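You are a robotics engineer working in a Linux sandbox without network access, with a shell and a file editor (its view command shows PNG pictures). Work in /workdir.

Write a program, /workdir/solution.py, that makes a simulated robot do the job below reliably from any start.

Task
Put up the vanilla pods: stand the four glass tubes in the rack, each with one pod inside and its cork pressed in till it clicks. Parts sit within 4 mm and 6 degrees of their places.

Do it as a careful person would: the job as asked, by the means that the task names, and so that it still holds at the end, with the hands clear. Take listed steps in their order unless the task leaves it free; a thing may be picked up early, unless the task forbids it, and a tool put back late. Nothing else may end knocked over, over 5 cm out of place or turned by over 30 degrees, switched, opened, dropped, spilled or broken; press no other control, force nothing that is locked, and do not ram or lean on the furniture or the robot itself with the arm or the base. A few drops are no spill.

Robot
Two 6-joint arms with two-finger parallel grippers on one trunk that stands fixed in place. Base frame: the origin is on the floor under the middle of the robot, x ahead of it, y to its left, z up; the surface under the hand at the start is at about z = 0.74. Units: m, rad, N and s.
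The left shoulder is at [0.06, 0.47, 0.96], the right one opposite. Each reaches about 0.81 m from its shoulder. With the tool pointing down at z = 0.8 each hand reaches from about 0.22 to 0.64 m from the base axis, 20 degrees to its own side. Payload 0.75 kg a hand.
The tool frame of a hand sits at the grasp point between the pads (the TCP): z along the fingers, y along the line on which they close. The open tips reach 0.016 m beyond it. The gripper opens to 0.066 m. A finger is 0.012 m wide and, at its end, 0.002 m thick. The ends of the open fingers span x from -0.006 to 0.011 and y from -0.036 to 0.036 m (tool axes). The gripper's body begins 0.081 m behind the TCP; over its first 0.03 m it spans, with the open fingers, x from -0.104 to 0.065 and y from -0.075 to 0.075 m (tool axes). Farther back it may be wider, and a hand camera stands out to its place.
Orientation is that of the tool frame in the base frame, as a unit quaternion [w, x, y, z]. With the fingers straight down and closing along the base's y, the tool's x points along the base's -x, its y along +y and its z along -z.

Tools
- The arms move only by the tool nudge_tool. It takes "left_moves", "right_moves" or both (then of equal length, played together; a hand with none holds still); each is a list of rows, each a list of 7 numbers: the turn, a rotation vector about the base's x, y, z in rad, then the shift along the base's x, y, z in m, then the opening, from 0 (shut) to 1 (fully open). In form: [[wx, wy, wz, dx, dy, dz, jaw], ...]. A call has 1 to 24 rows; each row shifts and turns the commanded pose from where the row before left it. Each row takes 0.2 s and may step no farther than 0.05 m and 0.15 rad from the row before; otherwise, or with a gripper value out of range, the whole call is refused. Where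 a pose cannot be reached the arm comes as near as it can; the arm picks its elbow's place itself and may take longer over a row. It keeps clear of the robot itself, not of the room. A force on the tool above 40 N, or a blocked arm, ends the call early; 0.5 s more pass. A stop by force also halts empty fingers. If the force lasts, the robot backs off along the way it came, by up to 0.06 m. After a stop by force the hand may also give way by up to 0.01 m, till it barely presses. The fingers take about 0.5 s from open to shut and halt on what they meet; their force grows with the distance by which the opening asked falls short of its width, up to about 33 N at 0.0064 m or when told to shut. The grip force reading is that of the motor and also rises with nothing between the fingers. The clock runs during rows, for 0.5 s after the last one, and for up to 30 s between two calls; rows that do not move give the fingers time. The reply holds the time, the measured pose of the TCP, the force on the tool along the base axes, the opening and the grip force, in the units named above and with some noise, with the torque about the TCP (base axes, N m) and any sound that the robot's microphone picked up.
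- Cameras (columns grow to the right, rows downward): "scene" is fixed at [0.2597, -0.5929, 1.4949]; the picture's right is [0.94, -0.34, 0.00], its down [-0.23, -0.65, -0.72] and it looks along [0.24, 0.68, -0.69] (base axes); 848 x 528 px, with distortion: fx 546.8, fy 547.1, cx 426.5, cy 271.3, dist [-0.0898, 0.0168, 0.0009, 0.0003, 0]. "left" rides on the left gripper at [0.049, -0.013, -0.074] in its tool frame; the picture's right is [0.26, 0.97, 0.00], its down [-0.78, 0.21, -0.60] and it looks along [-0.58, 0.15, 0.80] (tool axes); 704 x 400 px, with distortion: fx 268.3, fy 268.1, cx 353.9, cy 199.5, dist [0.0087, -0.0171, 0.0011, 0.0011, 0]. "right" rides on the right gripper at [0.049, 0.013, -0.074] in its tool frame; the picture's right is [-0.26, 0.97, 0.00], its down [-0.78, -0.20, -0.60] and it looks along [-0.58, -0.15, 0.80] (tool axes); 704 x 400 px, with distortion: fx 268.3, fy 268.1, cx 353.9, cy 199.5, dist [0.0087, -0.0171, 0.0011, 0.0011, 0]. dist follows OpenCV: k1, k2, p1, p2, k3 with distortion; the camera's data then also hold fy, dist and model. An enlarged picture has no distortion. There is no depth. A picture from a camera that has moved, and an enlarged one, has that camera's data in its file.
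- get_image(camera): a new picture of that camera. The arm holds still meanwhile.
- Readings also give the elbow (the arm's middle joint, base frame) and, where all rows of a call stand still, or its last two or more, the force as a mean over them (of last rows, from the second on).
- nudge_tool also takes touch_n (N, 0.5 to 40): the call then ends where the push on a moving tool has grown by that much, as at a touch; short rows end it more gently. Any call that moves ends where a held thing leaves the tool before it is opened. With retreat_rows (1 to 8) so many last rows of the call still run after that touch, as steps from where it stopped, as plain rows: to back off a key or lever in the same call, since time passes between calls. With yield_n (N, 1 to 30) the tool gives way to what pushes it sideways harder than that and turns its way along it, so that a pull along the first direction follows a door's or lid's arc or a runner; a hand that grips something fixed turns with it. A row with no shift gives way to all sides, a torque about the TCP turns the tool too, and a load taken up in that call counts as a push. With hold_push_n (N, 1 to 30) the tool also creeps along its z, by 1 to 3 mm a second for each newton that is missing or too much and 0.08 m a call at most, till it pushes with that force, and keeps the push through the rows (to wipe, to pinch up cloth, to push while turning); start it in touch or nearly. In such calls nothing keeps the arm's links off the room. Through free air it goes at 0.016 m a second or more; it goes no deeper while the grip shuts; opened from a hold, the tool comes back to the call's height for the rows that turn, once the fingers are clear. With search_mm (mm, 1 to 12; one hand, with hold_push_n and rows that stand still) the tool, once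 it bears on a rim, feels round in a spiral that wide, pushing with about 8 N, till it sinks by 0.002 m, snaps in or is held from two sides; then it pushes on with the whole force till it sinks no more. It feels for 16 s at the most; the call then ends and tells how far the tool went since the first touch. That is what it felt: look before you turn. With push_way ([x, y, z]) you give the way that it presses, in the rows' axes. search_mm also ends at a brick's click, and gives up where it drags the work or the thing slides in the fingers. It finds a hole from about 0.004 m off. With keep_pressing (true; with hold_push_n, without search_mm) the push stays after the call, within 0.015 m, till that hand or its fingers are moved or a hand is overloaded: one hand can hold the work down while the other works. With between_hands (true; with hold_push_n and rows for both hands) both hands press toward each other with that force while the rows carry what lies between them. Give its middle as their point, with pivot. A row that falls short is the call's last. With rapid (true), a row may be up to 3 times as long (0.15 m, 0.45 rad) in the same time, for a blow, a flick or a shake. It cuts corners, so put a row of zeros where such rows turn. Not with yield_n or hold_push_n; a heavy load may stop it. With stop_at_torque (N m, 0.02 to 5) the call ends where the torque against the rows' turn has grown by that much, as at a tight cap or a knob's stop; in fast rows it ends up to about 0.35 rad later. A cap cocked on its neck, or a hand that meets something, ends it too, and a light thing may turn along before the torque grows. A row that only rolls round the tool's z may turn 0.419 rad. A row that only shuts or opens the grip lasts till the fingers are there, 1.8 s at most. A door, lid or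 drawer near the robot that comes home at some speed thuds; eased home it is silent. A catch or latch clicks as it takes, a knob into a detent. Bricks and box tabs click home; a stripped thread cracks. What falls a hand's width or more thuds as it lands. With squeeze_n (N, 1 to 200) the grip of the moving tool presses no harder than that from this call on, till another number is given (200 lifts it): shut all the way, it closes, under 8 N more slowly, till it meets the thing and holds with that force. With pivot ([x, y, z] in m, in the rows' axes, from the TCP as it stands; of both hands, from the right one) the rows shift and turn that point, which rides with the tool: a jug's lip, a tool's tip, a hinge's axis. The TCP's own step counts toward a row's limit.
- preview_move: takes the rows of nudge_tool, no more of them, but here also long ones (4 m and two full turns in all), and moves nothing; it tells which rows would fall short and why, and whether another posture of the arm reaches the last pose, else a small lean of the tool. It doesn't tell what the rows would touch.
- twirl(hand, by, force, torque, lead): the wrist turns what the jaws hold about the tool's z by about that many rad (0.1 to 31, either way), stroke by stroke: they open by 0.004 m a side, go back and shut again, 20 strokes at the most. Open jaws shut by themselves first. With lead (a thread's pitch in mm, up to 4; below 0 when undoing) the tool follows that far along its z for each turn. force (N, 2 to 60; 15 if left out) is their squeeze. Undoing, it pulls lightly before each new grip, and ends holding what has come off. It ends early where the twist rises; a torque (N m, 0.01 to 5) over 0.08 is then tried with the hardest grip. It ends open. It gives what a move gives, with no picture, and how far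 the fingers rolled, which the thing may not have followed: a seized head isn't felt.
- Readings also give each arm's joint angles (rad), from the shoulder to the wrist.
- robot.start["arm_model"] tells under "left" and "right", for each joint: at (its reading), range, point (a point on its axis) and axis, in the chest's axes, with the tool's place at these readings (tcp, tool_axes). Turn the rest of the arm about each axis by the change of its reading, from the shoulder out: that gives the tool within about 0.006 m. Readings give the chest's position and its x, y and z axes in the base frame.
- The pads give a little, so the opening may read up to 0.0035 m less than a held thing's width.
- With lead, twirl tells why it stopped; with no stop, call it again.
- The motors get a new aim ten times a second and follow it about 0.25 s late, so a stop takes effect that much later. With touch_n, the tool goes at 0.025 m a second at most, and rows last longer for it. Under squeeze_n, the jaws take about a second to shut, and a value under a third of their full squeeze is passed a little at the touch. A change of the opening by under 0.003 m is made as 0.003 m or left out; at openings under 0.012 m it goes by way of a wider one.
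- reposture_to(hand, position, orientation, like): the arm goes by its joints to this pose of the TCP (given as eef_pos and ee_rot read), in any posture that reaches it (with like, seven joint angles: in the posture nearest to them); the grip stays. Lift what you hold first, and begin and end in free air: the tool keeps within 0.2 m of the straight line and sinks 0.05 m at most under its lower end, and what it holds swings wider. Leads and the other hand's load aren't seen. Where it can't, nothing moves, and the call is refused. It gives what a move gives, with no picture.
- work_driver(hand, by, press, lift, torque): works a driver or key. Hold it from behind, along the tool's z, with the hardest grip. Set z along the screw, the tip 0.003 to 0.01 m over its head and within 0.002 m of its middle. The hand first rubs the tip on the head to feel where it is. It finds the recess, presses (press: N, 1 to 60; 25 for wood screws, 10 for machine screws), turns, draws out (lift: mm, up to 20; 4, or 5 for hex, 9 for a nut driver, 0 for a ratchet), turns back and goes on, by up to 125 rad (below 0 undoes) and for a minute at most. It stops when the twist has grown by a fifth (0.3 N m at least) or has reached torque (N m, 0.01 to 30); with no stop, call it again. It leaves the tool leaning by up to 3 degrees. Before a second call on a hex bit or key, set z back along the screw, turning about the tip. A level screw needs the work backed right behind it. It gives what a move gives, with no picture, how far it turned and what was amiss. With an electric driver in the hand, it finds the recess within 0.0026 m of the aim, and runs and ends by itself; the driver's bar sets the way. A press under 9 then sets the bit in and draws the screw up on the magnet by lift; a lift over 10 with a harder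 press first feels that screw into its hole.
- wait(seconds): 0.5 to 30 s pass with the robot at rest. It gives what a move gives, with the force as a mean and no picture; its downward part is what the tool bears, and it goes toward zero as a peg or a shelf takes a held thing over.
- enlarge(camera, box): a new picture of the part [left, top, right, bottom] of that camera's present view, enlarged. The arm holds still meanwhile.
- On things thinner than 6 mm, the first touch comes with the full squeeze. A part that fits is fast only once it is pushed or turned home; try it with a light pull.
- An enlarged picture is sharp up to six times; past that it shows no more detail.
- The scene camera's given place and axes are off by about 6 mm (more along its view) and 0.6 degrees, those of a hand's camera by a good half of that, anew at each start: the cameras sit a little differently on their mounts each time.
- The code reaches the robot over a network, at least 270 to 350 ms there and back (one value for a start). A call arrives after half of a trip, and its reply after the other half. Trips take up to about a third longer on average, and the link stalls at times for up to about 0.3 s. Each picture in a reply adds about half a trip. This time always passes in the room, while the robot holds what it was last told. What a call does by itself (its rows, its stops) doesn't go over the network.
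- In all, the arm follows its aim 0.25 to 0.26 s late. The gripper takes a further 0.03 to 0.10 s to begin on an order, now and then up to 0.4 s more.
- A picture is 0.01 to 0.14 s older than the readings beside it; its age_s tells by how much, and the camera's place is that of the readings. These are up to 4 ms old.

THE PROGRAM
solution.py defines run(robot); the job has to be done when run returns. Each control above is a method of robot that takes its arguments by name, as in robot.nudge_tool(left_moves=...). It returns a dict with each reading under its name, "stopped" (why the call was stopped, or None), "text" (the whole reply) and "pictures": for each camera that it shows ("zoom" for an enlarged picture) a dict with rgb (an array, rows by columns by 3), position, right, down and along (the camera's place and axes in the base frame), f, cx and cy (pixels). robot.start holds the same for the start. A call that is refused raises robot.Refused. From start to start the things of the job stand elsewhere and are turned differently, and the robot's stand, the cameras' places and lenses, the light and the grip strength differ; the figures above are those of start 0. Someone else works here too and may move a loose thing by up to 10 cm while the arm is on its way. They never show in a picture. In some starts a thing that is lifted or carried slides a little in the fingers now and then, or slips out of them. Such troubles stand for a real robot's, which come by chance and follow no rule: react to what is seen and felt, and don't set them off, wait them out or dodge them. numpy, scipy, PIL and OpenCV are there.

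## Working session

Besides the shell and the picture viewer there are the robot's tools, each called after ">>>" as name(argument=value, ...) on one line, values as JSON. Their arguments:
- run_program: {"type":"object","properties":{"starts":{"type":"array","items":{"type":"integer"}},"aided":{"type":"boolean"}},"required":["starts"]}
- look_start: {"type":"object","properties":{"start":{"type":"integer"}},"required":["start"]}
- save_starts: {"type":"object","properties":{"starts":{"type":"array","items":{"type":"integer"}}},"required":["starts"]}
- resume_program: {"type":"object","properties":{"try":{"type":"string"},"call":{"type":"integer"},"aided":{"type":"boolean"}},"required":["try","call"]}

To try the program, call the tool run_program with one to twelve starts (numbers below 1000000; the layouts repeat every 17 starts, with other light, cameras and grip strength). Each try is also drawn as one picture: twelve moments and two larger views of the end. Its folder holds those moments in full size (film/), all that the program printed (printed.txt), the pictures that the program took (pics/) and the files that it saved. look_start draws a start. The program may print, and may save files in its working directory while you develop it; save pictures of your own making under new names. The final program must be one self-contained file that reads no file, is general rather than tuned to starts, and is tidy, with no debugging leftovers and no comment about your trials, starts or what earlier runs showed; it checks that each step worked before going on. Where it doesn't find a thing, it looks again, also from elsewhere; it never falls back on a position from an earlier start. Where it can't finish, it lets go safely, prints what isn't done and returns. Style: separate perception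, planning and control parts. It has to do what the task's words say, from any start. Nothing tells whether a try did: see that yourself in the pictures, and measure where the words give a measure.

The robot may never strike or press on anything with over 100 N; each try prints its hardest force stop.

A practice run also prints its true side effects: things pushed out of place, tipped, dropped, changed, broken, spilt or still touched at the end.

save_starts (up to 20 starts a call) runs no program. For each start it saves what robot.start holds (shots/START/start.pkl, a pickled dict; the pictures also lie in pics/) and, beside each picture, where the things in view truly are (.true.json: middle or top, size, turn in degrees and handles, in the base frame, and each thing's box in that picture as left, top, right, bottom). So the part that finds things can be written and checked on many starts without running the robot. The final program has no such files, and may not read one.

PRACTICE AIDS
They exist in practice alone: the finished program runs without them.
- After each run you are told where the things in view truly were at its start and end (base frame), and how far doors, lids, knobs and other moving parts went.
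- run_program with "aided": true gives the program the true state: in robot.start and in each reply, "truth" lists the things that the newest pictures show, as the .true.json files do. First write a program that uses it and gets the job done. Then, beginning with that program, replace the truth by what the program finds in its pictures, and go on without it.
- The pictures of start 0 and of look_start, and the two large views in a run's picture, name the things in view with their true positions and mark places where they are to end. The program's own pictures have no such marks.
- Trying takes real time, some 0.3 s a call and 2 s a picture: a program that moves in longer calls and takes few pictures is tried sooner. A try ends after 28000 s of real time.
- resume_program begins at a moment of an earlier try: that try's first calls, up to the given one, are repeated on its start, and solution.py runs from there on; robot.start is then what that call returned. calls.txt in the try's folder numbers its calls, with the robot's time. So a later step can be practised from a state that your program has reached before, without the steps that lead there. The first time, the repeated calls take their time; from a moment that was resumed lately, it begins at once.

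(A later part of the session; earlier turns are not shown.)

```bash
cd /workdir; cat src/e_job.py
```

```text
# =============================================================================
# The job
# =============================================================================

STAGES = (*KINDS, "click")
GRIP_WIDTH = {"tube": (0.019, 0.027), "pod": (0.002, 0.011), "cork": (0.022, 0.031)}
PARALLAX = 0.35  # the least at which views tell a place well
PATIENCE = 6  # setbacks after which a task is given up


class Job:
    """Works through the tasks (stage, hole) and looks at everything anew after each stage and each setback."""

    def __init__(self, robot):
        self.rig, self.world = Rig(robot), World()
        self.hands = list(self.rig.hands.values())
        self.rests = {hand: plan_rest(hand.arm, self.rig.camera_pose("scene")[:3, 3]) for hand in self.hands}
        self.random = np.random.default_rng(0)
        self.setbacks = collections.Counter()
        self.surveyed_at = None  # the stage that was due at the last survey
        self.drags_left = 8
        self.tries_left = 0      # to put the held part in as it is gripped

    # ------------------------------------------------------------------ looking

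    def park(self, hands, solids):
        for hand in hands:
            hand.jaw = 0.0
            self.rig.travel(hand, self.rests[hand], solids)

    def calibrate(self):
        """Find the boards and the rack, and learn from them where the hands and cameras truly are."""
        for carrier in [self.rig.scene] + [hand.arm for hand in self.hands]:
            carrier.errors[:] = 0
        solids = ROOM + [block(np.eye(4), (0.3, -1, 0), (1, 1, 0.82))]
        self.park(self.hands[::-1], solids)
        views = [self.rig.look("scene")]
        fixtures = {name: find_fixture(views, name, spans) for name, spans in FIXTURE_RANGE.items()}
        if any(place is None for place in fixtures.values()):
            raise Setback("the rack or a board is not in sight")
        views += [self.rig.look("scene", area) for area in SURVEY_AREAS[:3]]
        for hand in self.hands:
            for posture in np.radians(CALIBRATION_POSTURES[hand.name]):
                self.rig.travel(hand, posture, solids)
                views.append(self.rig.look(hand.name))
            self.park([hand], solids)
        if not calibrate(views, fixtures):
            raise Setback("the pictures do not agree with each other")
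        balance_colours(views, fixtures)
        self.world.fixtures = fixtures

    def viewpoints(self, hand, points, steepness, busy=()):
        """Postures from which a hand sees the points, clear of the other arm and of the busy solids."""
        solids = world_solids(self.world) + self.rig.solids_of(self.rig.other(hand)) + list(busy)
        return plan_views(hand.arm, hand.q, points, solids, steepness, self.random)

    def look_from(self, hand, postures, area, usable=None):
        """Views of an area from the postures in turn, until two usable ones are from different sides."""
        hand.jaw, views = 0.0, []
        for posture in postures:
            if parallax(views, area) < PARALLAX:
                with contextlib.suppress(NoPath):
                    self.rig.travel(hand, posture, world_solids(self.world))
                    views += filter(usable, self.rig.look_with([hand.name], area))
        return views

    def survey(self):
        """With the arms out of the way, find everything anew."""
        world = self.world
        self.park(self.hands, world_solids(world))
        whole = [self.rig.look("scene")]
        world.fixtures = {name: follow_fixture(whole, name, place) for name, place in world.fixtures.items()}
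        area = rack_outline(world.fixtures["rack"], MOUTH + 0.02)
        views = self.rig.look_with(["scene"], area)
        rack = refit_rack(views, world.fixtures["rack"])
        if rack is None:
            raise Setback("the rack is not in sight")
        world.fixtures["rack"] = rack
        views += [view for each in SURVEY_AREAS for view in self.rig.look_with(["scene"], each)]
        if any(world.filled):
            hand = next(hand for hand in self.hands if not hand.held)
            points = np.vstack([world.column(hole, RACK_TOP + np.array([0.02, 0.07, 0.12])) for hole in range(len(HOLES))])
            views += self.look_from(hand, self.viewpoints(hand, points, 0.6), area)
            self.park([hand], world_solids(world))
        update_world(world, views, [hand.held.kind for hand in self.hands if hand.held])
        self.surveyed_at = self.next_task()[0]

    def search(self, kind):
        """Look for loose parts of a kind with the hands' cameras, area by area, until one is clearly seen."""
        world = self.world
        places = [part.pose[:3, 3] for part in world.loose if part.kind == kind] or [world.seat(kind, 0)[:3, 3]]
        for area in sorted(SURVEY_AREAS, key=lambda area: np.linalg.norm(area.mean(0) - places, axis=1).min()):
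            hand = self.rig.hands["left" if area[:, 1].mean() > 0 else "right"]
            views = self.rig.look_with(["scene"], area) + self.look_from(hand, self.viewpoints(hand, area, 1.0), area)
            self.park([hand], world_solids(world))
            guesses = [part for part in world.loose if part.kind == kind and within(part, area)]
            found = find_loose(mask_views(views, world), kind, world.fixtures, area, [part.pose for part in guesses])
            found = [part for part in found if part.score > CLEAR_FIT]
            world.loose = found + [part for part in world.loose if part not in guesses
                                   and not any(part.kind == kind and overlap(part, each) for each in found)]
            if found:
                return

    # ------------------------------------------------------------------ taking hold

    def make_room(self, hand, tool):
        """Park the other arm if it is near to where this one is to go."""
        other = self.rig.other(hand)
        if clearance(hand.arm, hand.arm.solve(tool), 0.04, self.rig.solids_of(other)) < 0.06:
            self.park([other], world_solids(self.world))

    @staticmethod
    def take_hold(hand, pick, squeeze, widths):
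        """Bring the open fingers round a thing and shut them on it."""
        hand.slide(poised(pick, 0.028))
        hand.settle(poised(pick, 0.028), tolerance=0.0015)
        hand.slide(pick, 0.008, strain=0)
        if distance(hand.pose, pick) < 0.008:
            hand.settle(pick)
        if distance(hand.pose, pick) > 0.004:
            raise Setback("the fingers met something on their way")
        hand.grip(0, squeeze)
        if not widths[0] < hand.opening < widths[1]:
            raise Setback("the fingers did not get hold")

    def draw_rack(self):
        """Draw the rack toward where both hands reach over it. Returns whether there was a way."""
        plan = plan_drag([hand.arm for hand in self.hands], self.world) if self.drags_left else None
        if plan is None:
            return False
        self.drags_left -= 1
        arm, places, tools = plan
        hand = self.rig.hands[arm.name]
        hand.jaw = 1.0
        self.rig.travel(hand, arm.solve(poised(tools[0])), world_solids(self.world))
        seen = refit_rack(self.rig.look_with(["scene", hand.name], rack_outline(places[0])), places[0])
        if seen is None or np.abs((seen - places[0]) * [1, 1, 0.1]).max() > 0.006:
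            raise Setback("the rack is not where it was seen")
        with hand.way_back(hand.pose, FULL_OPENING):
            self.take_hold(hand, flat_pose(*seen) @ inverse(flat_pose(*places[0])) @ tools[0], 33, (0.05, 0.064))
        try:
            hand.haul(lifted(tools[1:], 0.002))
        finally:
            self.world.fixtures["rack"] = places[np.argmin([distance(hand.pose, tool) for tool in tools])]
            hand.relax()
            hand.grip(FULL_OPENING)
            hand.slide(poised(hand.pose), strain=0)
        return True

    def choose(self, kind, hole):
        """The hand, the part and the pick pose to go on with."""
        if self.setbacks[kind, hole] >= 2 or not any(part.kind == kind for part in self.world.loose):
            self.park(self.hands, world_solids(self.world))
            self.search(kind)
        parts = [part for part in self.world.loose if part.kind == kind]
        plan = plan_pick([hand.arm for hand in self.hands], self.world, parts, hole)
        if plan is None:
            raise Setback(f"no {kind} is within reach" if parts else f"no loose {kind} is in sight")
        arm, part, pick = plan
        return self.rig.hands[arm.name], part, pick

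    def approach(self, hand, part, pick, hole):
        """Go near to a loose part and look at it. Returns the pick pose for where it truly lies."""
        hand.jaw = HANDLING[part.kind].opening / FULL_OPENING
        for _ in range(3):
            self.make_room(hand, pick)
            self.rig.travel(hand, hand.arm.solve(poised(pick)), world_solids(self.world))
            views = self.rig.look_with(["scene", hand.name], surround(part, 0.03))
            seen = refit_loose(mask_views(views, self.world), part, self.world.fixtures)
            if seen is None:
                raise Setback(f"the {part.kind} is not where it was seen")
            moved, motion = end_distance(part, seen.pose), least_motion(part.pose, seen.pose)
            part.pose, part.score = seen.pose, seen.score
            others = world_solids(self.world, [part])
            if moved < 0.004 and np.isfinite(pick_cost(hand.arm, (motion @ pick)[None], part.kind, others)[0]):
                return motion @ pick
            plan = plan_pick([hand.arm], self.world, [part], hole)
            if plan is None:
                raise Setback(f"the {part.kind} is not within reach")
            pick = plan[2]
            if distance(hand.pose, poised(pick)) < 0.01 and np.linalg.norm(turn_between(hand.pose, pick)) < 0.2:
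                return pick
        raise Setback(f"the {part.kind} is seen in a new place each time")

    def fetch(self, kind, hole):
        """Take a loose part and lift it."""
        hand, part, pick = self.choose(kind, hole)
        handling = HANDLING[kind]
        try:
            pick = self.approach(hand, part, pick, hole)
            with hand.way_back(poised(pick), handling.opening):
                self.take_hold(hand, pick, handling.squeeze, GRIP_WIDTH[kind])
        except Setback:
            self.world.misses.append(pick)
            raise
        hand.held, self.tries_left = Part(kind, inverse(pick) @ part.pose), 4
        self.world.loose.remove(part)
        with hand.way_back(lifted(pick, STANDOFF)):
            hand.slide(lifted(pick, STANDOFF))
        self.check_hold(hand)

    @staticmethod
    def still_holds(hand):
        if hand.held and hand.opening < GRIP_WIDTH[hand.held.kind][0] / 2:
            hand.held = None
        return hand.held is not None

    def check_hold(self, hand):
        if not self.still_holds(hand):
            raise Setback("the part slipped out of the fingers")

    @staticmethod
    def let_go(hand, retreat):
        """Open the fingers and take them away, by a function of the pose and the distance."""
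        opening, near, away = 2 * RADIUS[hand.held.kind] + 0.012, retreat(hand.pose, 0.025), retreat(hand.pose, STANDOFF)
        hand.held = None
        with hand.way_back(away, opening):
            hand.grip(opening)
            hand.slide(near, 0.008)
            hand.slide(away)

    def lay_down(self, hand, hole):
        """Lay the held part on the free table."""
        kind = hand.held.kind
        tools, cost = plan_laying(hand.arm, self.world, kind, inverse(hand.held.pose)[None], hole)
        if not np.isfinite(cost[0]):
            raise Setback(f"there is no place to lay the {kind} down")
        self.make_room(hand, tools[0])
        self.rig.travel(hand, hand.arm.solve(lifted(tools[0], STANDOFF)), world_solids(self.world))
        self.check_hold(hand)
        with hand.way_back(hand.pose):
            hand.slide(lifted(tools[0], 0.008))
            hand.settle(lifted(tools[0], 0.008))
            hand.slide(tools[0], 0.004, strain=0)
        self.world.loose.append(Part(kind, hand.pose @ hand.held.pose))
        self.let_go(hand, poised)

    # ------------------------------------------------------------------ putting in place

    def plan_place(self, hand, hole):
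        """Tool pose at which the held part is let go in its place, or None."""
        held = hand.held
        tools, cost = best_places(hand.arm, self.world, held.kind, hole, held.pose[None], world_solids(self.world))
        return tools[0] if np.isfinite(cost[0]) else None

    def sight_held(self, hand, hole, place):
        """Hold the part above its place and measure it against that place from several sides."""
        world, held, watcher = self.world, hand.held, self.rig.other(hand)
        hover, entry = lifted(place, rise(held, HOVER)), HANDLING[held.kind].entry - LENGTH[held.kind] / 2
        points = world.column(hole, np.r_[entry - 0.03 * (held.kind != "tube"), entry + 0.004,
                                          entry + HOVER + np.linspace(0, 0.8, 4) * LENGTH[held.kind]])
        busy = [solid for tool in (hover, place, withdrawn(place))
                for solid in arm_solids(hand.arm, hand.arm.solve(tool), 0.04)]
        postures = self.viewpoints(watcher, points, 0.4, busy)
        watcher.jaw = 0.0
        self.rig.travel(watcher, next(iter(postures), self.rests[watcher]), world_solids(world))
        self.rig.travel(hand, hand.arm.solve(hover), world_solids(world))
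        hand.settle(hover, foot(held))
        self.check_hold(hand)
        target = Part("tube", world.seat("tube", hole))
        area = np.vstack([surround(Part(held.kind, hover @ held.pose), 0.025), surround(target, 0.03)])
        usable = functools.partial(register, world=world, kind=held.kind, hole=hole)
        views = self.look_from(watcher, postures, area, usable)
        views += filter(usable, self.rig.look_with(["scene"], area))
        if parallax(views, area) < PARALLAX:
            raise Setback("the place is not seen where it was")
        seen = refit_held(views, held, hand.pose)
        if seen is None:
            raise Setback(f"the {held.kind} is not seen in the fingers")
        hand.held = seen

    def aim(self, hand, hole):
        """Bring the held part right above its hole. Returns the tool pose that puts it in."""
        for _ in range(3):
            place = self.plan_place(hand, hole)
            if place is None:
                raise Setback(f"the {hand.held.kind} cannot be put in as it is held")
            self.sight_held(hand, hole, place)
            held = hand.held
            seen, goal = Part(held.kind, hand.pose @ held.pose), shift(self.world.column(hole, [HANDLING[held.kind].entry + HOVER])[0])
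            place = lifted(least_motion(seen.pose, goal) @ hand.pose, -rise(held, HOVER))
            if end_distance(seen, goal) < 0.009 and np.isfinite(place_cost(hand.arm, place[None], held, world_solids(self.world))[0]):
                return place
        raise Setback(f"the {hand.held.kind} does not come to rest above its hole")

    def lower(self, hand, place):
        """Bring the held part down into its hole. Returns whether it has entered; if not, it is lifted again."""
        held = hand.held
        hover, near, inside = (lifted(place, max(0.0, rise(held, gap))) for gap in (HOVER, 0.005, -0.014))
        with hand.way_back(hover):
            hand.slide(near, 0.006)
            hand.settle(near, foot(held), 0.0007)
            hand.slide(inside, 0.004, strain=0)
            if hand.pose[2, 3] > inside[2, 3] + 0.006:
                hand.slide(hover, strain=0)
                return False
            if distance(inside, place) > 0.002:
                hand.slide(place, 0.008, strain=0)
        return True

    def put_in(self, hand, hole):
        """One try at putting the held part in its place."""
        kind, snaps = hand.held.kind, self.rig.snaps
        self.tries_left -= 1
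        if not self.lower(hand, self.aim(hand, hole)):
            return
        self.let_go(hand, withdrawn)
        self.world.filled[hole] |= {kind, "click"} if kind == "cork" and self.rig.snaps > snaps else {kind}
        area = surround(Part("tube", self.world.seat("tube", hole)), 0.03)
        views = hide_behind_rack(self.rig.look_with(["scene", self.rig.other(hand).name], area), self.world)
        if kind not in find_contents(views, self.world, hole):
            raise Setback(f"the {kind} is not seen in its place")

    def press(self, hole):
        """Press a cork home with the shut fingertips, harder and harder until it clicks."""
        plans = [plan_press(hand.arm, self.world, hole) for hand in self.hands]
        order = np.argsort([cost for cost, _ in plans])[:sum(np.isfinite(cost) for cost, _ in plans)]
        if not len(order):
            raise Setback("the cork is not within reach")
        best = order[self.setbacks["click", hole] % len(order)]
        hand, touch, seat = self.hands[best], plans[best][1], Part("cork", self.world.seat("cork", hole))
        hand.jaw = 0.0
        self.make_room(hand, touch)
        self.rig.travel(hand, hand.arm.solve(lifted(touch, STANDOFF)), world_solids(self.world))
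        cork = fit_seated(self.rig.look_with(["scene", hand.name], surround(seat, 0.03)), "cork", seat.pose)
        if cork.score < FAINT_FIT:
            raise Setback("the cork is not seen in its place")
        touch, snaps = cork.pose @ inverse(seat.pose) @ touch, self.rig.snaps
        try:
            hand.slide(lifted(touch, 0.008))
            hand.settle(lifted(touch, 0.008), FINGERTIP, 0.0015)
            hand.slide(touch, 0.004, strain=0)
            for force in range(8, 37, 4):
                if self.rig.snaps == snaps:
                    hand.follow([hand.arm.solve(touch)], strain=hand.strain_for(-force * UP, FINGERTIP))
        finally:
            if self.rig.snaps > snaps:
                self.world.filled[hole].add("click")
            hand.relax()
            hand.slide(lifted(touch, STANDOFF), strain=0)
        if self.rig.snaps == snaps:
            raise Setback("the cork did not click")

    # ------------------------------------------------------------------ the whole

    def open_tasks(self):
        """What is still to do, stage by stage and the farthest hole first."""
        holes = range(len(HOLES))
        if self.world.fixtures:
            holes = sorted(holes, key=lambda hole: -self.world.seat("tube", hole)[0, 3])
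        return [(stage, hole) for stage in STAGES for hole in holes if stage not in self.world.filled[hole]]

    def next_task(self):
        """The first open task that can be done and is not given up, or (None, None)."""
        return next(((stage, hole) for stage, hole in self.open_tasks() if self.setbacks[stage, hole] < PATIENCE
                     and self.world.filled[hole] == set(STAGES[:STAGES.index(stage)])), (None, None))

    def advance(self):
        """Take the next step. Returns whether there was one."""
        stage, hole = self.next_task()
        holder = next((hand for hand in self.hands if hand.held), None)
        slack = 2 if any(self.world.filled) and self.setbacks[stage, hole] < 3 else 1
        if holder:
            if holder.held.kind == stage and self.tries_left > 0 and self.plan_place(holder, hole) is not None:
                self.put_in(holder, hole)
            else:
                self.lay_down(holder, hole or 0)
                self.survey()
        elif stage != self.surveyed_at:
            self.survey()
        elif stage is None:
            return False
        elif rack_offset(self.world.fixtures["rack"]) > slack and self.draw_rack():
            self.survey()
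        elif stage == "click":
            self.press(hole)
        else:
            self.fetch(stage, hole)
        return True

    def work(self):
        for _ in range(4 * PATIENCE):
            try:
                for hand in self.hands:
                    self.still_holds(hand)
                if not self.world.fixtures:
                    self.calibrate()
                self.survey()
                while self.advance():
                    pass
                return
            except Setback as setback:
                print(f"Setback: {setback}.")
                self.setbacks[self.next_task()] += 1

    def wind_up(self):
        """Leave the hands empty and clear, and tell what is not done."""
        for hand in self.hands:
            with contextlib.suppress(Setback):
                if self.still_holds(hand):
                    self.lay_down(hand, 0)
                self.park([hand], world_solids(self.world))
        for stage, hole in self.open_tasks():
            print(f"Not done: {stage} at hole {hole + 1}.")
        if not self.open_tasks():
            print("All four tubes stand in the rack, each with a pod inside and its cork clicked in.")


def run(robot):
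    job = Job(robot)
    job.work()
    job.wind_up()
```

```bash
cd /workdir; cat dev/t48.py dev/t49.py dev/t50.py dev/show.py dev/spy.py dev/rec.py dev/ed.py
```

```text
from show import *
KN={'glass tube':'tube','whole vanilla pod':'pod','cork':'cork'}
def report(run,c,a):
    w,vs,held=a; t0=time.time(); update_world(w,vs,held); log,notes=load(run); G=[n[2] for n in notes if n[1]=='G'][0]
    T=[(KN[t['name']],carry(G,np.array([t['centre']]))[0],t['tilt']) for v in vs for t in v.truth or [] if t['name'] in KN]
    out=''
    for p in w.loose:
        e=min([t for t in T if t[0]==p.kind],key=lambda t:np.linalg.norm(t[1]-p.pose[:3,3])); d=np.linalg.norm(e[1]-p.pose[:3,3])*1e3; dt=abs(np.degrees(np.arccos(np.clip(p.pose[2,2],-1,1)))-e[2])
        out+=' %s%.2f'%(p.kind[0],p.score)+('(%.0fmm %.0f°)'%(d,dt) if d>4 or dt>12 else '')
    print(run[4:],c,'|'.join(''.join(s[0] for s in KINDS if s in f) for f in w.filled),out,'%.0fs'%(time.time()-t0),flush=True)
for spec in sys.argv[1:]:
    run,calls=spec.split(':')
    for c,a,r in cases(run,'update_world',calls=list(map(int,calls.split(',')))): report(run,c,a)
from show import *
ims=[]
def overlay(v,w):
    im=v.rgb.copy()
    for p in w.loose:
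        px,d,s=outline(p.kind).project(v,p.pose[None])
        for q in px[0][::2]: cv2.circle(im,tuple(np.clip(q,-9999,9999).astype(int)),1,(255,0,0),-1)
        cv2.putText(im,'%.2f'%p.score,tuple(np.clip(px[0].mean(0),-9999,9999).astype(int)+[12,0]),0,.6,(255,255,0),2)
    return im
if __name__=='__main__':
  for run,c,ks in (('018_start14',70,(3,2)),('018_start14',357,(3,)),('017_start0',69,(1,)),('017_start12',68,(1,3))):
    for c,a,r in cases(run,'update_world',calls=[c]):
        w,vs,h=a; update_world(w,vs,h); ims+=[overlay(vs[k],w) for k in ks]; print(vs[0].rgb.shape)
  sheet(ims,2,800)
from show import *
def truths(run,vs):
    log,notes=load(run); G=[n[2] for n in notes if n[1]=='G'][0]
    return [Part(p.kind,G@p.pose) for p in tparts([t for v in vs for t in v.truth or []])]
if __name__=='__main__':
  for run,c in (('018_start14',70),('017_start0',69),('017_start12',68)):
    for c,a,r in cases(run,'update_world',calls=[c]):
        w,vs,h=a; mask_views(vs,w); T=truths(run,vs)
        for kind in KINDS:
            sp=colour_spots(vs,kind,WORK_AREA); R=[]
            for s,v in sp:
                P=spot_poses(kind,s,v.pose[:3,3]); val=scoring([v],kind,.0016)(P); R.append((val.max(),P[val.argmax()],v))
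            order=np.argsort([-r[0] for r in R]); out=[]
            for k in order:
                v=R[k][2]; f=lambda P:v.project(P[None,:3,3])[0][0]; d=[np.linalg.norm(f(t.pose)-f(R[k][1]))/v.focal*.9 if t.kind==kind else 9 for t in T]
                out.append('%s%.0f[%d]'%('#%d:'%np.argmin(d) if min(d)<(.012 if kind=='cork' else .03) else '',R[k][0],k))
            print(run,kind,len(sp),' '.join(out[:24]))
from sim import *
def cal(run):
    log,notes=load(run); c=[n for n in notes if n[1]=='cal'][-1]; arms={n:Arm(n) for n in SIDES}; sc=Camera(); sc.errors=c[3]
    for n in arms: arms[n].errors=c[2][n]; arms[n].mount=c[5][n]
    for x,k in zip([sc,*arms.values()],c[6] if len(c)>6 else pickle.load(open(f'/workdir/tmp/cast_{run}.pkl','rb'))): x.cast=k
    return log,notes,arms,sc
def draw(v,kind,T,half=None,n=260,O=None,c=None):
    o=outline(kind); im,M=crop(v,T[:3,3] if c is None else c,half or LENGTH[kind]/2+.015,n); px,d,s=o.project(v,T[None]); px=(px[0]-M[:,2])/M[0,0]; k=3*len(o.strokes); s=np.c_[np.repeat(s[:,:k//3],3,1),s[:,k//3:]]>.05
    for j,(p,q) in enumerate(zip(px,s[0])):
        if q and np.abs(p).max()<5000: cv2.circle(im,tuple(np.rint(p*8).astype(int)),7,(255,0,0) if j<k else (0,0,255),-1,cv2.LINE_AA,3)
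    return im
if __name__=='__main__':
    run=sys.argv[1]; log,notes,arms,sc=cal(run); C=commands(log); a,b=int(sys.argv[2]),int(sys.argv[3])
    for i in range(a,min(b,len(log))):
        name,kw,r=log[i]
        if name=='nudge_tool' and not isinstance(r,str):
            h='left' if 'left_moves' in kw else 'right'; q=j6(r,h); T=arms[h].tool(q)
            extra=[l for l in r['text'].split('\n') if not l.startswith(('t:','left','right','chest'))]
            print(i,'%.0f'%r['t'],h[0],len(kw[h+'_moves']),(T[:3,3]*1e3).round(1),'lag',((C[i][h]-q)*1e3).round().astype(int),'F',np.round(r[h+'_ft_force']).astype(int),'w%.1f'%(r[h+'_gripper_width']*1e3),' '.join(extra)[:90])
        else: print(i,name,kw.get('camera',''))
        for n in notes:
            if n[0]==i and n[1]=='job': print('   >',n[2],n[3])
            if n[0]==i and n[1]=='settle': print('   settle',n[2],(n[4]*1e3).round(1),(n[5]*1e3).round(1),np.degrees(n[6]).round(1))
def unplain(a,run,log,arms,sc):
    if isinstance(a,tuple) and a[0]=='view':
        v=getview(run,log,a[1],arms,sc)
        if len(a)>2: v.pose=a[2].copy()
        return v
    if isinstance(a,tuple) and a[0]=='part': return Part(a[1],a[2].copy(),a[3])
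    if isinstance(a,tuple) and a[0]=='world': return World({k:v.copy() for k,v in a[1].items()},[Part(p[1],p[2].copy(),p[3]) for p in a[2]],[set(s) for s in a[3]],list(a[4]) if isinstance(a[4],list) else [])
    if isinstance(a,list): return [unplain(b,run,log,arms,sc) for b in a]
    return a
def cases(run,name,kind=None,calls=None):
    log,notes,arms,sc=cal(run); G=[n[2] for n in notes if n[1]=='G']
    for n in notes:
        if n[1]=='see' and n[2]==name and (calls is None or n[0] in calls) and (kind is None or kind in [x[1] if isinstance(x,tuple) else x for x in n[3] if isinstance(x,(tuple,str))]):
            yield n[0],unplain(n[3],run,log,arms,sc),unplain(n[4],run,log,arms,sc)
RUNS=('016_start0','016_start3','016_start11','016_start12')


# ---- dev: notes on every perception call and job step
import copy
KN={'glass tube':'tube','whole vanilla pod':'pod','cork':'cork'}
CAP=6; G=np.eye(4); SPY=open('spy.txt','w')
def say(*a): print(len(REC.log)-1,*a,file=SPY,flush=True)
def mm(v): return '['+' '.join('%.1f'%x for x in np.asarray(v)*1e3)+']'
_look=Rig.look
def look(self,name,points=None):
    v=_look(self,name,points)
    if v is not None: v.truth=self.readings.get('truth'); v.call=len(REC.log)-1; v.name=name
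    return v
Rig.look=look
def t_all(views):
    out=[]
    for v in views[::-1]:
        for t in v.truth or []:
            if not any(o['name']==t['name'] and np.linalg.norm(np.subtract(o['centre'],t['centre']))<.004 for o in out): out.append(t)
    return out
def t_near(views,name,pos):
    T=[(carry(G,np.array([t['centre']]))[0],t) for t in t_all(views) if KN.get(t['name'],t['name'])==name]
    return min(T,key=lambda e:np.linalg.norm(e[0]-pos)) if T else (None,None)
def err(views,kind,pose):
    c,t=t_near(views,kind,pose[:3,3]); tilt='%.0f'%np.degrees(np.arccos(np.clip(pose[2,2],-1,1)))
    return 'at'+mm(pose[:3,3])+' tilt '+tilt if c is None else 'err'+mm(pose[:3,3]-c)+' tilt %s/%s'%(tilt,t['tilt'])
def plain(a):
    if isinstance(a,View): return ('view',a.call,a.pose.copy())
    if isinstance(a,Part): return ('part',a.kind,a.pose.copy(),a.score)
    if isinstance(a,World): return ('world',copy.deepcopy(a.fixtures),[plain(p) for p in a.loose],copy.deepcopy(a.filled),copy.deepcopy(a.misses))
    if isinstance(a,Hand): return a.name
    if isinstance(a,(list,tuple)): return [plain(b) for b in a]
    if callable(a): return None
    return copy.deepcopy(a)
def spied(name,tell):
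    f=globals()[name]
    def g(*a,**k):
        before=plain(a); r=f(*a,**k); REC.note('see',name,before,plain(r),plain(a)); tell(r,before,*a); return r
    globals()[name]=g
def t_cal(r,b,views,fixtures):
    global G
    T={t['name']:t for t in t_all(views)}; names={'rack':'tube rack','tube board':'tube board','pod board':'pod board'}
    if all(n in T for n in names.values()):
        A=np.array([T[names[n]]['centre'][:2] for n in fixtures]); B=np.array([fixtures[n][:2] for n in fixtures]); a=A-A.mean(0); b=B-B.mean(0)
        yaw=np.arctan2((a[:,0]*b[:,1]-a[:,1]*b[:,0]).sum(),(a*b).sum()); G=flat_pose(*B.mean(0),yaw)@flat_pose(*-A.mean(0),0)
    REC.note('G',G); say('  calibrate',r,mm(G[:2,3]))
spied('calibrate',t_cal)
def t_world(r,b,w,views,held):
    c,t=t_near(views,'tube rack',np.zeros(3)); rk=w.fixtures['rack']
    say('  world rack',rk.round(3),'' if c is None else mm(rk[:2]-c[:2]),'|'.join(''.join(s[0] if s!='click' else '!' for s in STAGES if s in f) for f in w.filled))
    for k in KINDS:
        if any(p.kind==k for p in w.loose): say('   ',k,'; '.join('%.2f %s'%(p.score,err(views,k,p.pose)) for p in w.loose if p.kind==k))
spied('update_world',t_world)
def t_cont(r,b,views,w,h):
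    if not(r or w.filled[h]): return
    vs=views; t,c=(fit_seated(vs,k,w.seat(k,h)) for k in('tube','cork'))
    say('    hole',h,'tube %.2f cork %.2f'%(t.score,c.score),'shadow',['%s %.2f'%(v.name[0],s) for v in vs for s in [pod_shadow(v,t.pose)] if s is not None])
spied('find_contents',t_cont)
spied('follow_fixture',lambda r,b,v,n,p: r is p or say('  moved',n,(r-p).round(3)))
spied('refit_rack',lambda r,b,v,p: say('  rack',None if r is None else mm(r-p)))
spied('refit_loose',lambda r,b,v,p,f: say('  near',p.kind,None if r is None else '%.2f moved %.1f %s'%(r.score,1e3*end_distance(p,r.pose),err(v,p.kind,r.pose))))
def t_reg(r,b,v,at):
    c=at[:3,3] if at.ndim==2 else np.r_[at[:2],RACK_TOP]; w=c-v.pose[:3,3]
    say('   reg',v.name,r,mm(carry(v.pose@inverse(b[0][2]),c[None])[0]-c),'head %.0f'%np.degrees(np.arctan2(w[1],w[0])))
spied('register_on_rack',t_reg); spied('register_on_tube',t_reg)
def t_held(r,b,views,held,tool):
    if r is None: return say('  held None')
    W=tool@r.pose; rel=''
    if held.kind!='tube':
        c,t=t_near(views,'tube',W[:3,3])
        if c is not None: s=min((JOB.world.seat('tube',h) for h in range(4)),key=lambda s:distance(s,W))[:3,3]; rel='tube off '+mm(s-c)
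    say('  held %s %.2f foot moved'%(held.kind,r.score),mm(carry(tool,(foot(r)-foot(held))[None])[0]-tool[:3,3]),err(views,held.kind,W),rel)
spied('refit_held',t_held)
def stepped(name,f):
    def g(self,*a,**k):
        global JOB
        JOB=self; args=[x.name if isinstance(x,Hand) else x for x in a if isinstance(x,(Hand,int,str))]
        REC.note('job',name,args,time.process_time())
        if name in('choose','draw_rack','survey','lay_down','put_in','press'): REC.note('state',name,plain(self.world),[plain(h.held) for h in self.hands],[h.q for h in self.hands])
        if name not in('lower','let_go','choose'): say(name,*args,'t=%.0f cpu=%.0f'%(self.rig.readings['t'],time.process_time()))
        try: r=f(self,*a,**k)
        except Setback as s:
            if not hasattr(s,'told'): s.told=say('SETBACK in',name,s)
            if sum(self.setbacks.values())>=CAP: raise RuntimeError('dev cap')
            REC.save(); raise
        if name=='calibrate': REC.note('cal',{h.name:h.arm.errors.copy() for h in self.hands},self.rig.scene.errors.copy(),copy.deepcopy(self.world.fixtures),{h.name:h.arm.mount for h in self.hands},[x.cast for x in [self.rig.scene]+[h.arm for h in self.hands]])
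        if name=='lower': say('  lower',r,mm((a[0].pose-a[1])[:3,3]))
        if name=='choose': say('  chose',r[0].name,mm(r[1].pose[:3,3]),'lean %.0f angle %.0f'%tuple(np.degrees(np.arccos([-r[2][2,2],-r[2][:3,2]@r[1].pose[:3,2]]))))
        if name=='fetch': say('  width',*['%.1f'%(1e3*h.opening) for h in self.hands if h.held])
        if name in('survey','put_in'): REC.save()
        return r
    return g
for _n in ('calibrate','survey','search','draw_rack','choose','fetch','lay_down','lower','press','put_in','wind_up'): setattr(Job,_n,stepped(_n,getattr(Job,_n)))
_settle=Hand.settle
def settle(self,pose,point=np.zeros(3),tolerance=.001):
    n=len(REC.log); e0=(carry(self.pose,point[None])-carry(pose,point[None]))[0]; _settle(self,pose,point,tolerance)
    REC.note('settle',len(REC.log)-n,tolerance,e0,(carry(self.pose,point[None])-carry(pose,point[None]))[0],turn_between(pose,self.pose))
Hand.settle=settle
_call=Rig.call
def call(self,tool,**k):
    r=_call(self,tool,**k)
    for l in r['text'].splitlines():
        if l.startswith(('heard','stopped')): say('   ',l[:100],np.round(r.get('left_ft_force',0)),np.round(r.get('right_ft_force',0)))
    return r
Rig.call=call


# ---- dev harness
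import pickle,time,traceback
class Recorder:
    def __init__(s,robot): s._r=robot; s.start=robot.start; s.Refused=robot.Refused; s.log=[('start',{},s.strip(robot.start))]; s.notes=[]
    def strip(s,r):
        r=dict(r)
        if 'pictures' in r: r['pictures']={k:{**{a:b for a,b in p.items() if a!='rgb'},'shape':p['rgb'].shape} for k,p in r['pictures'].items()}
        return r
    def __getattr__(s,name):
        def f(**kw):
            try: r=getattr(s._r,name)(**kw)
            except s.Refused as e: s.log.append((name,kw,str(e))); raise
            s.log.append((name,kw,s.strip(r))); return r
        return f
    def note(s,*a): s.notes.append((len(s.log)-1,)+a)
    def save(s): pickle.dump((s.log,s.notes),open('log.pkl','wb'))
_run=run
def run(robot):
    global REC
    REC=Recorder(robot)
    try: _run(REC)
    except Exception: traceback.print_exc()
    REC.save()
def sub(f,a,b):
    f=f if '/' in f else 'src/'+f
    s=open('/workdir/'+f).read(); assert s.count(a)==1,(f,a,s.count(a)); open('/workdir/'+f,'w').write(s.replace(a,b))
```

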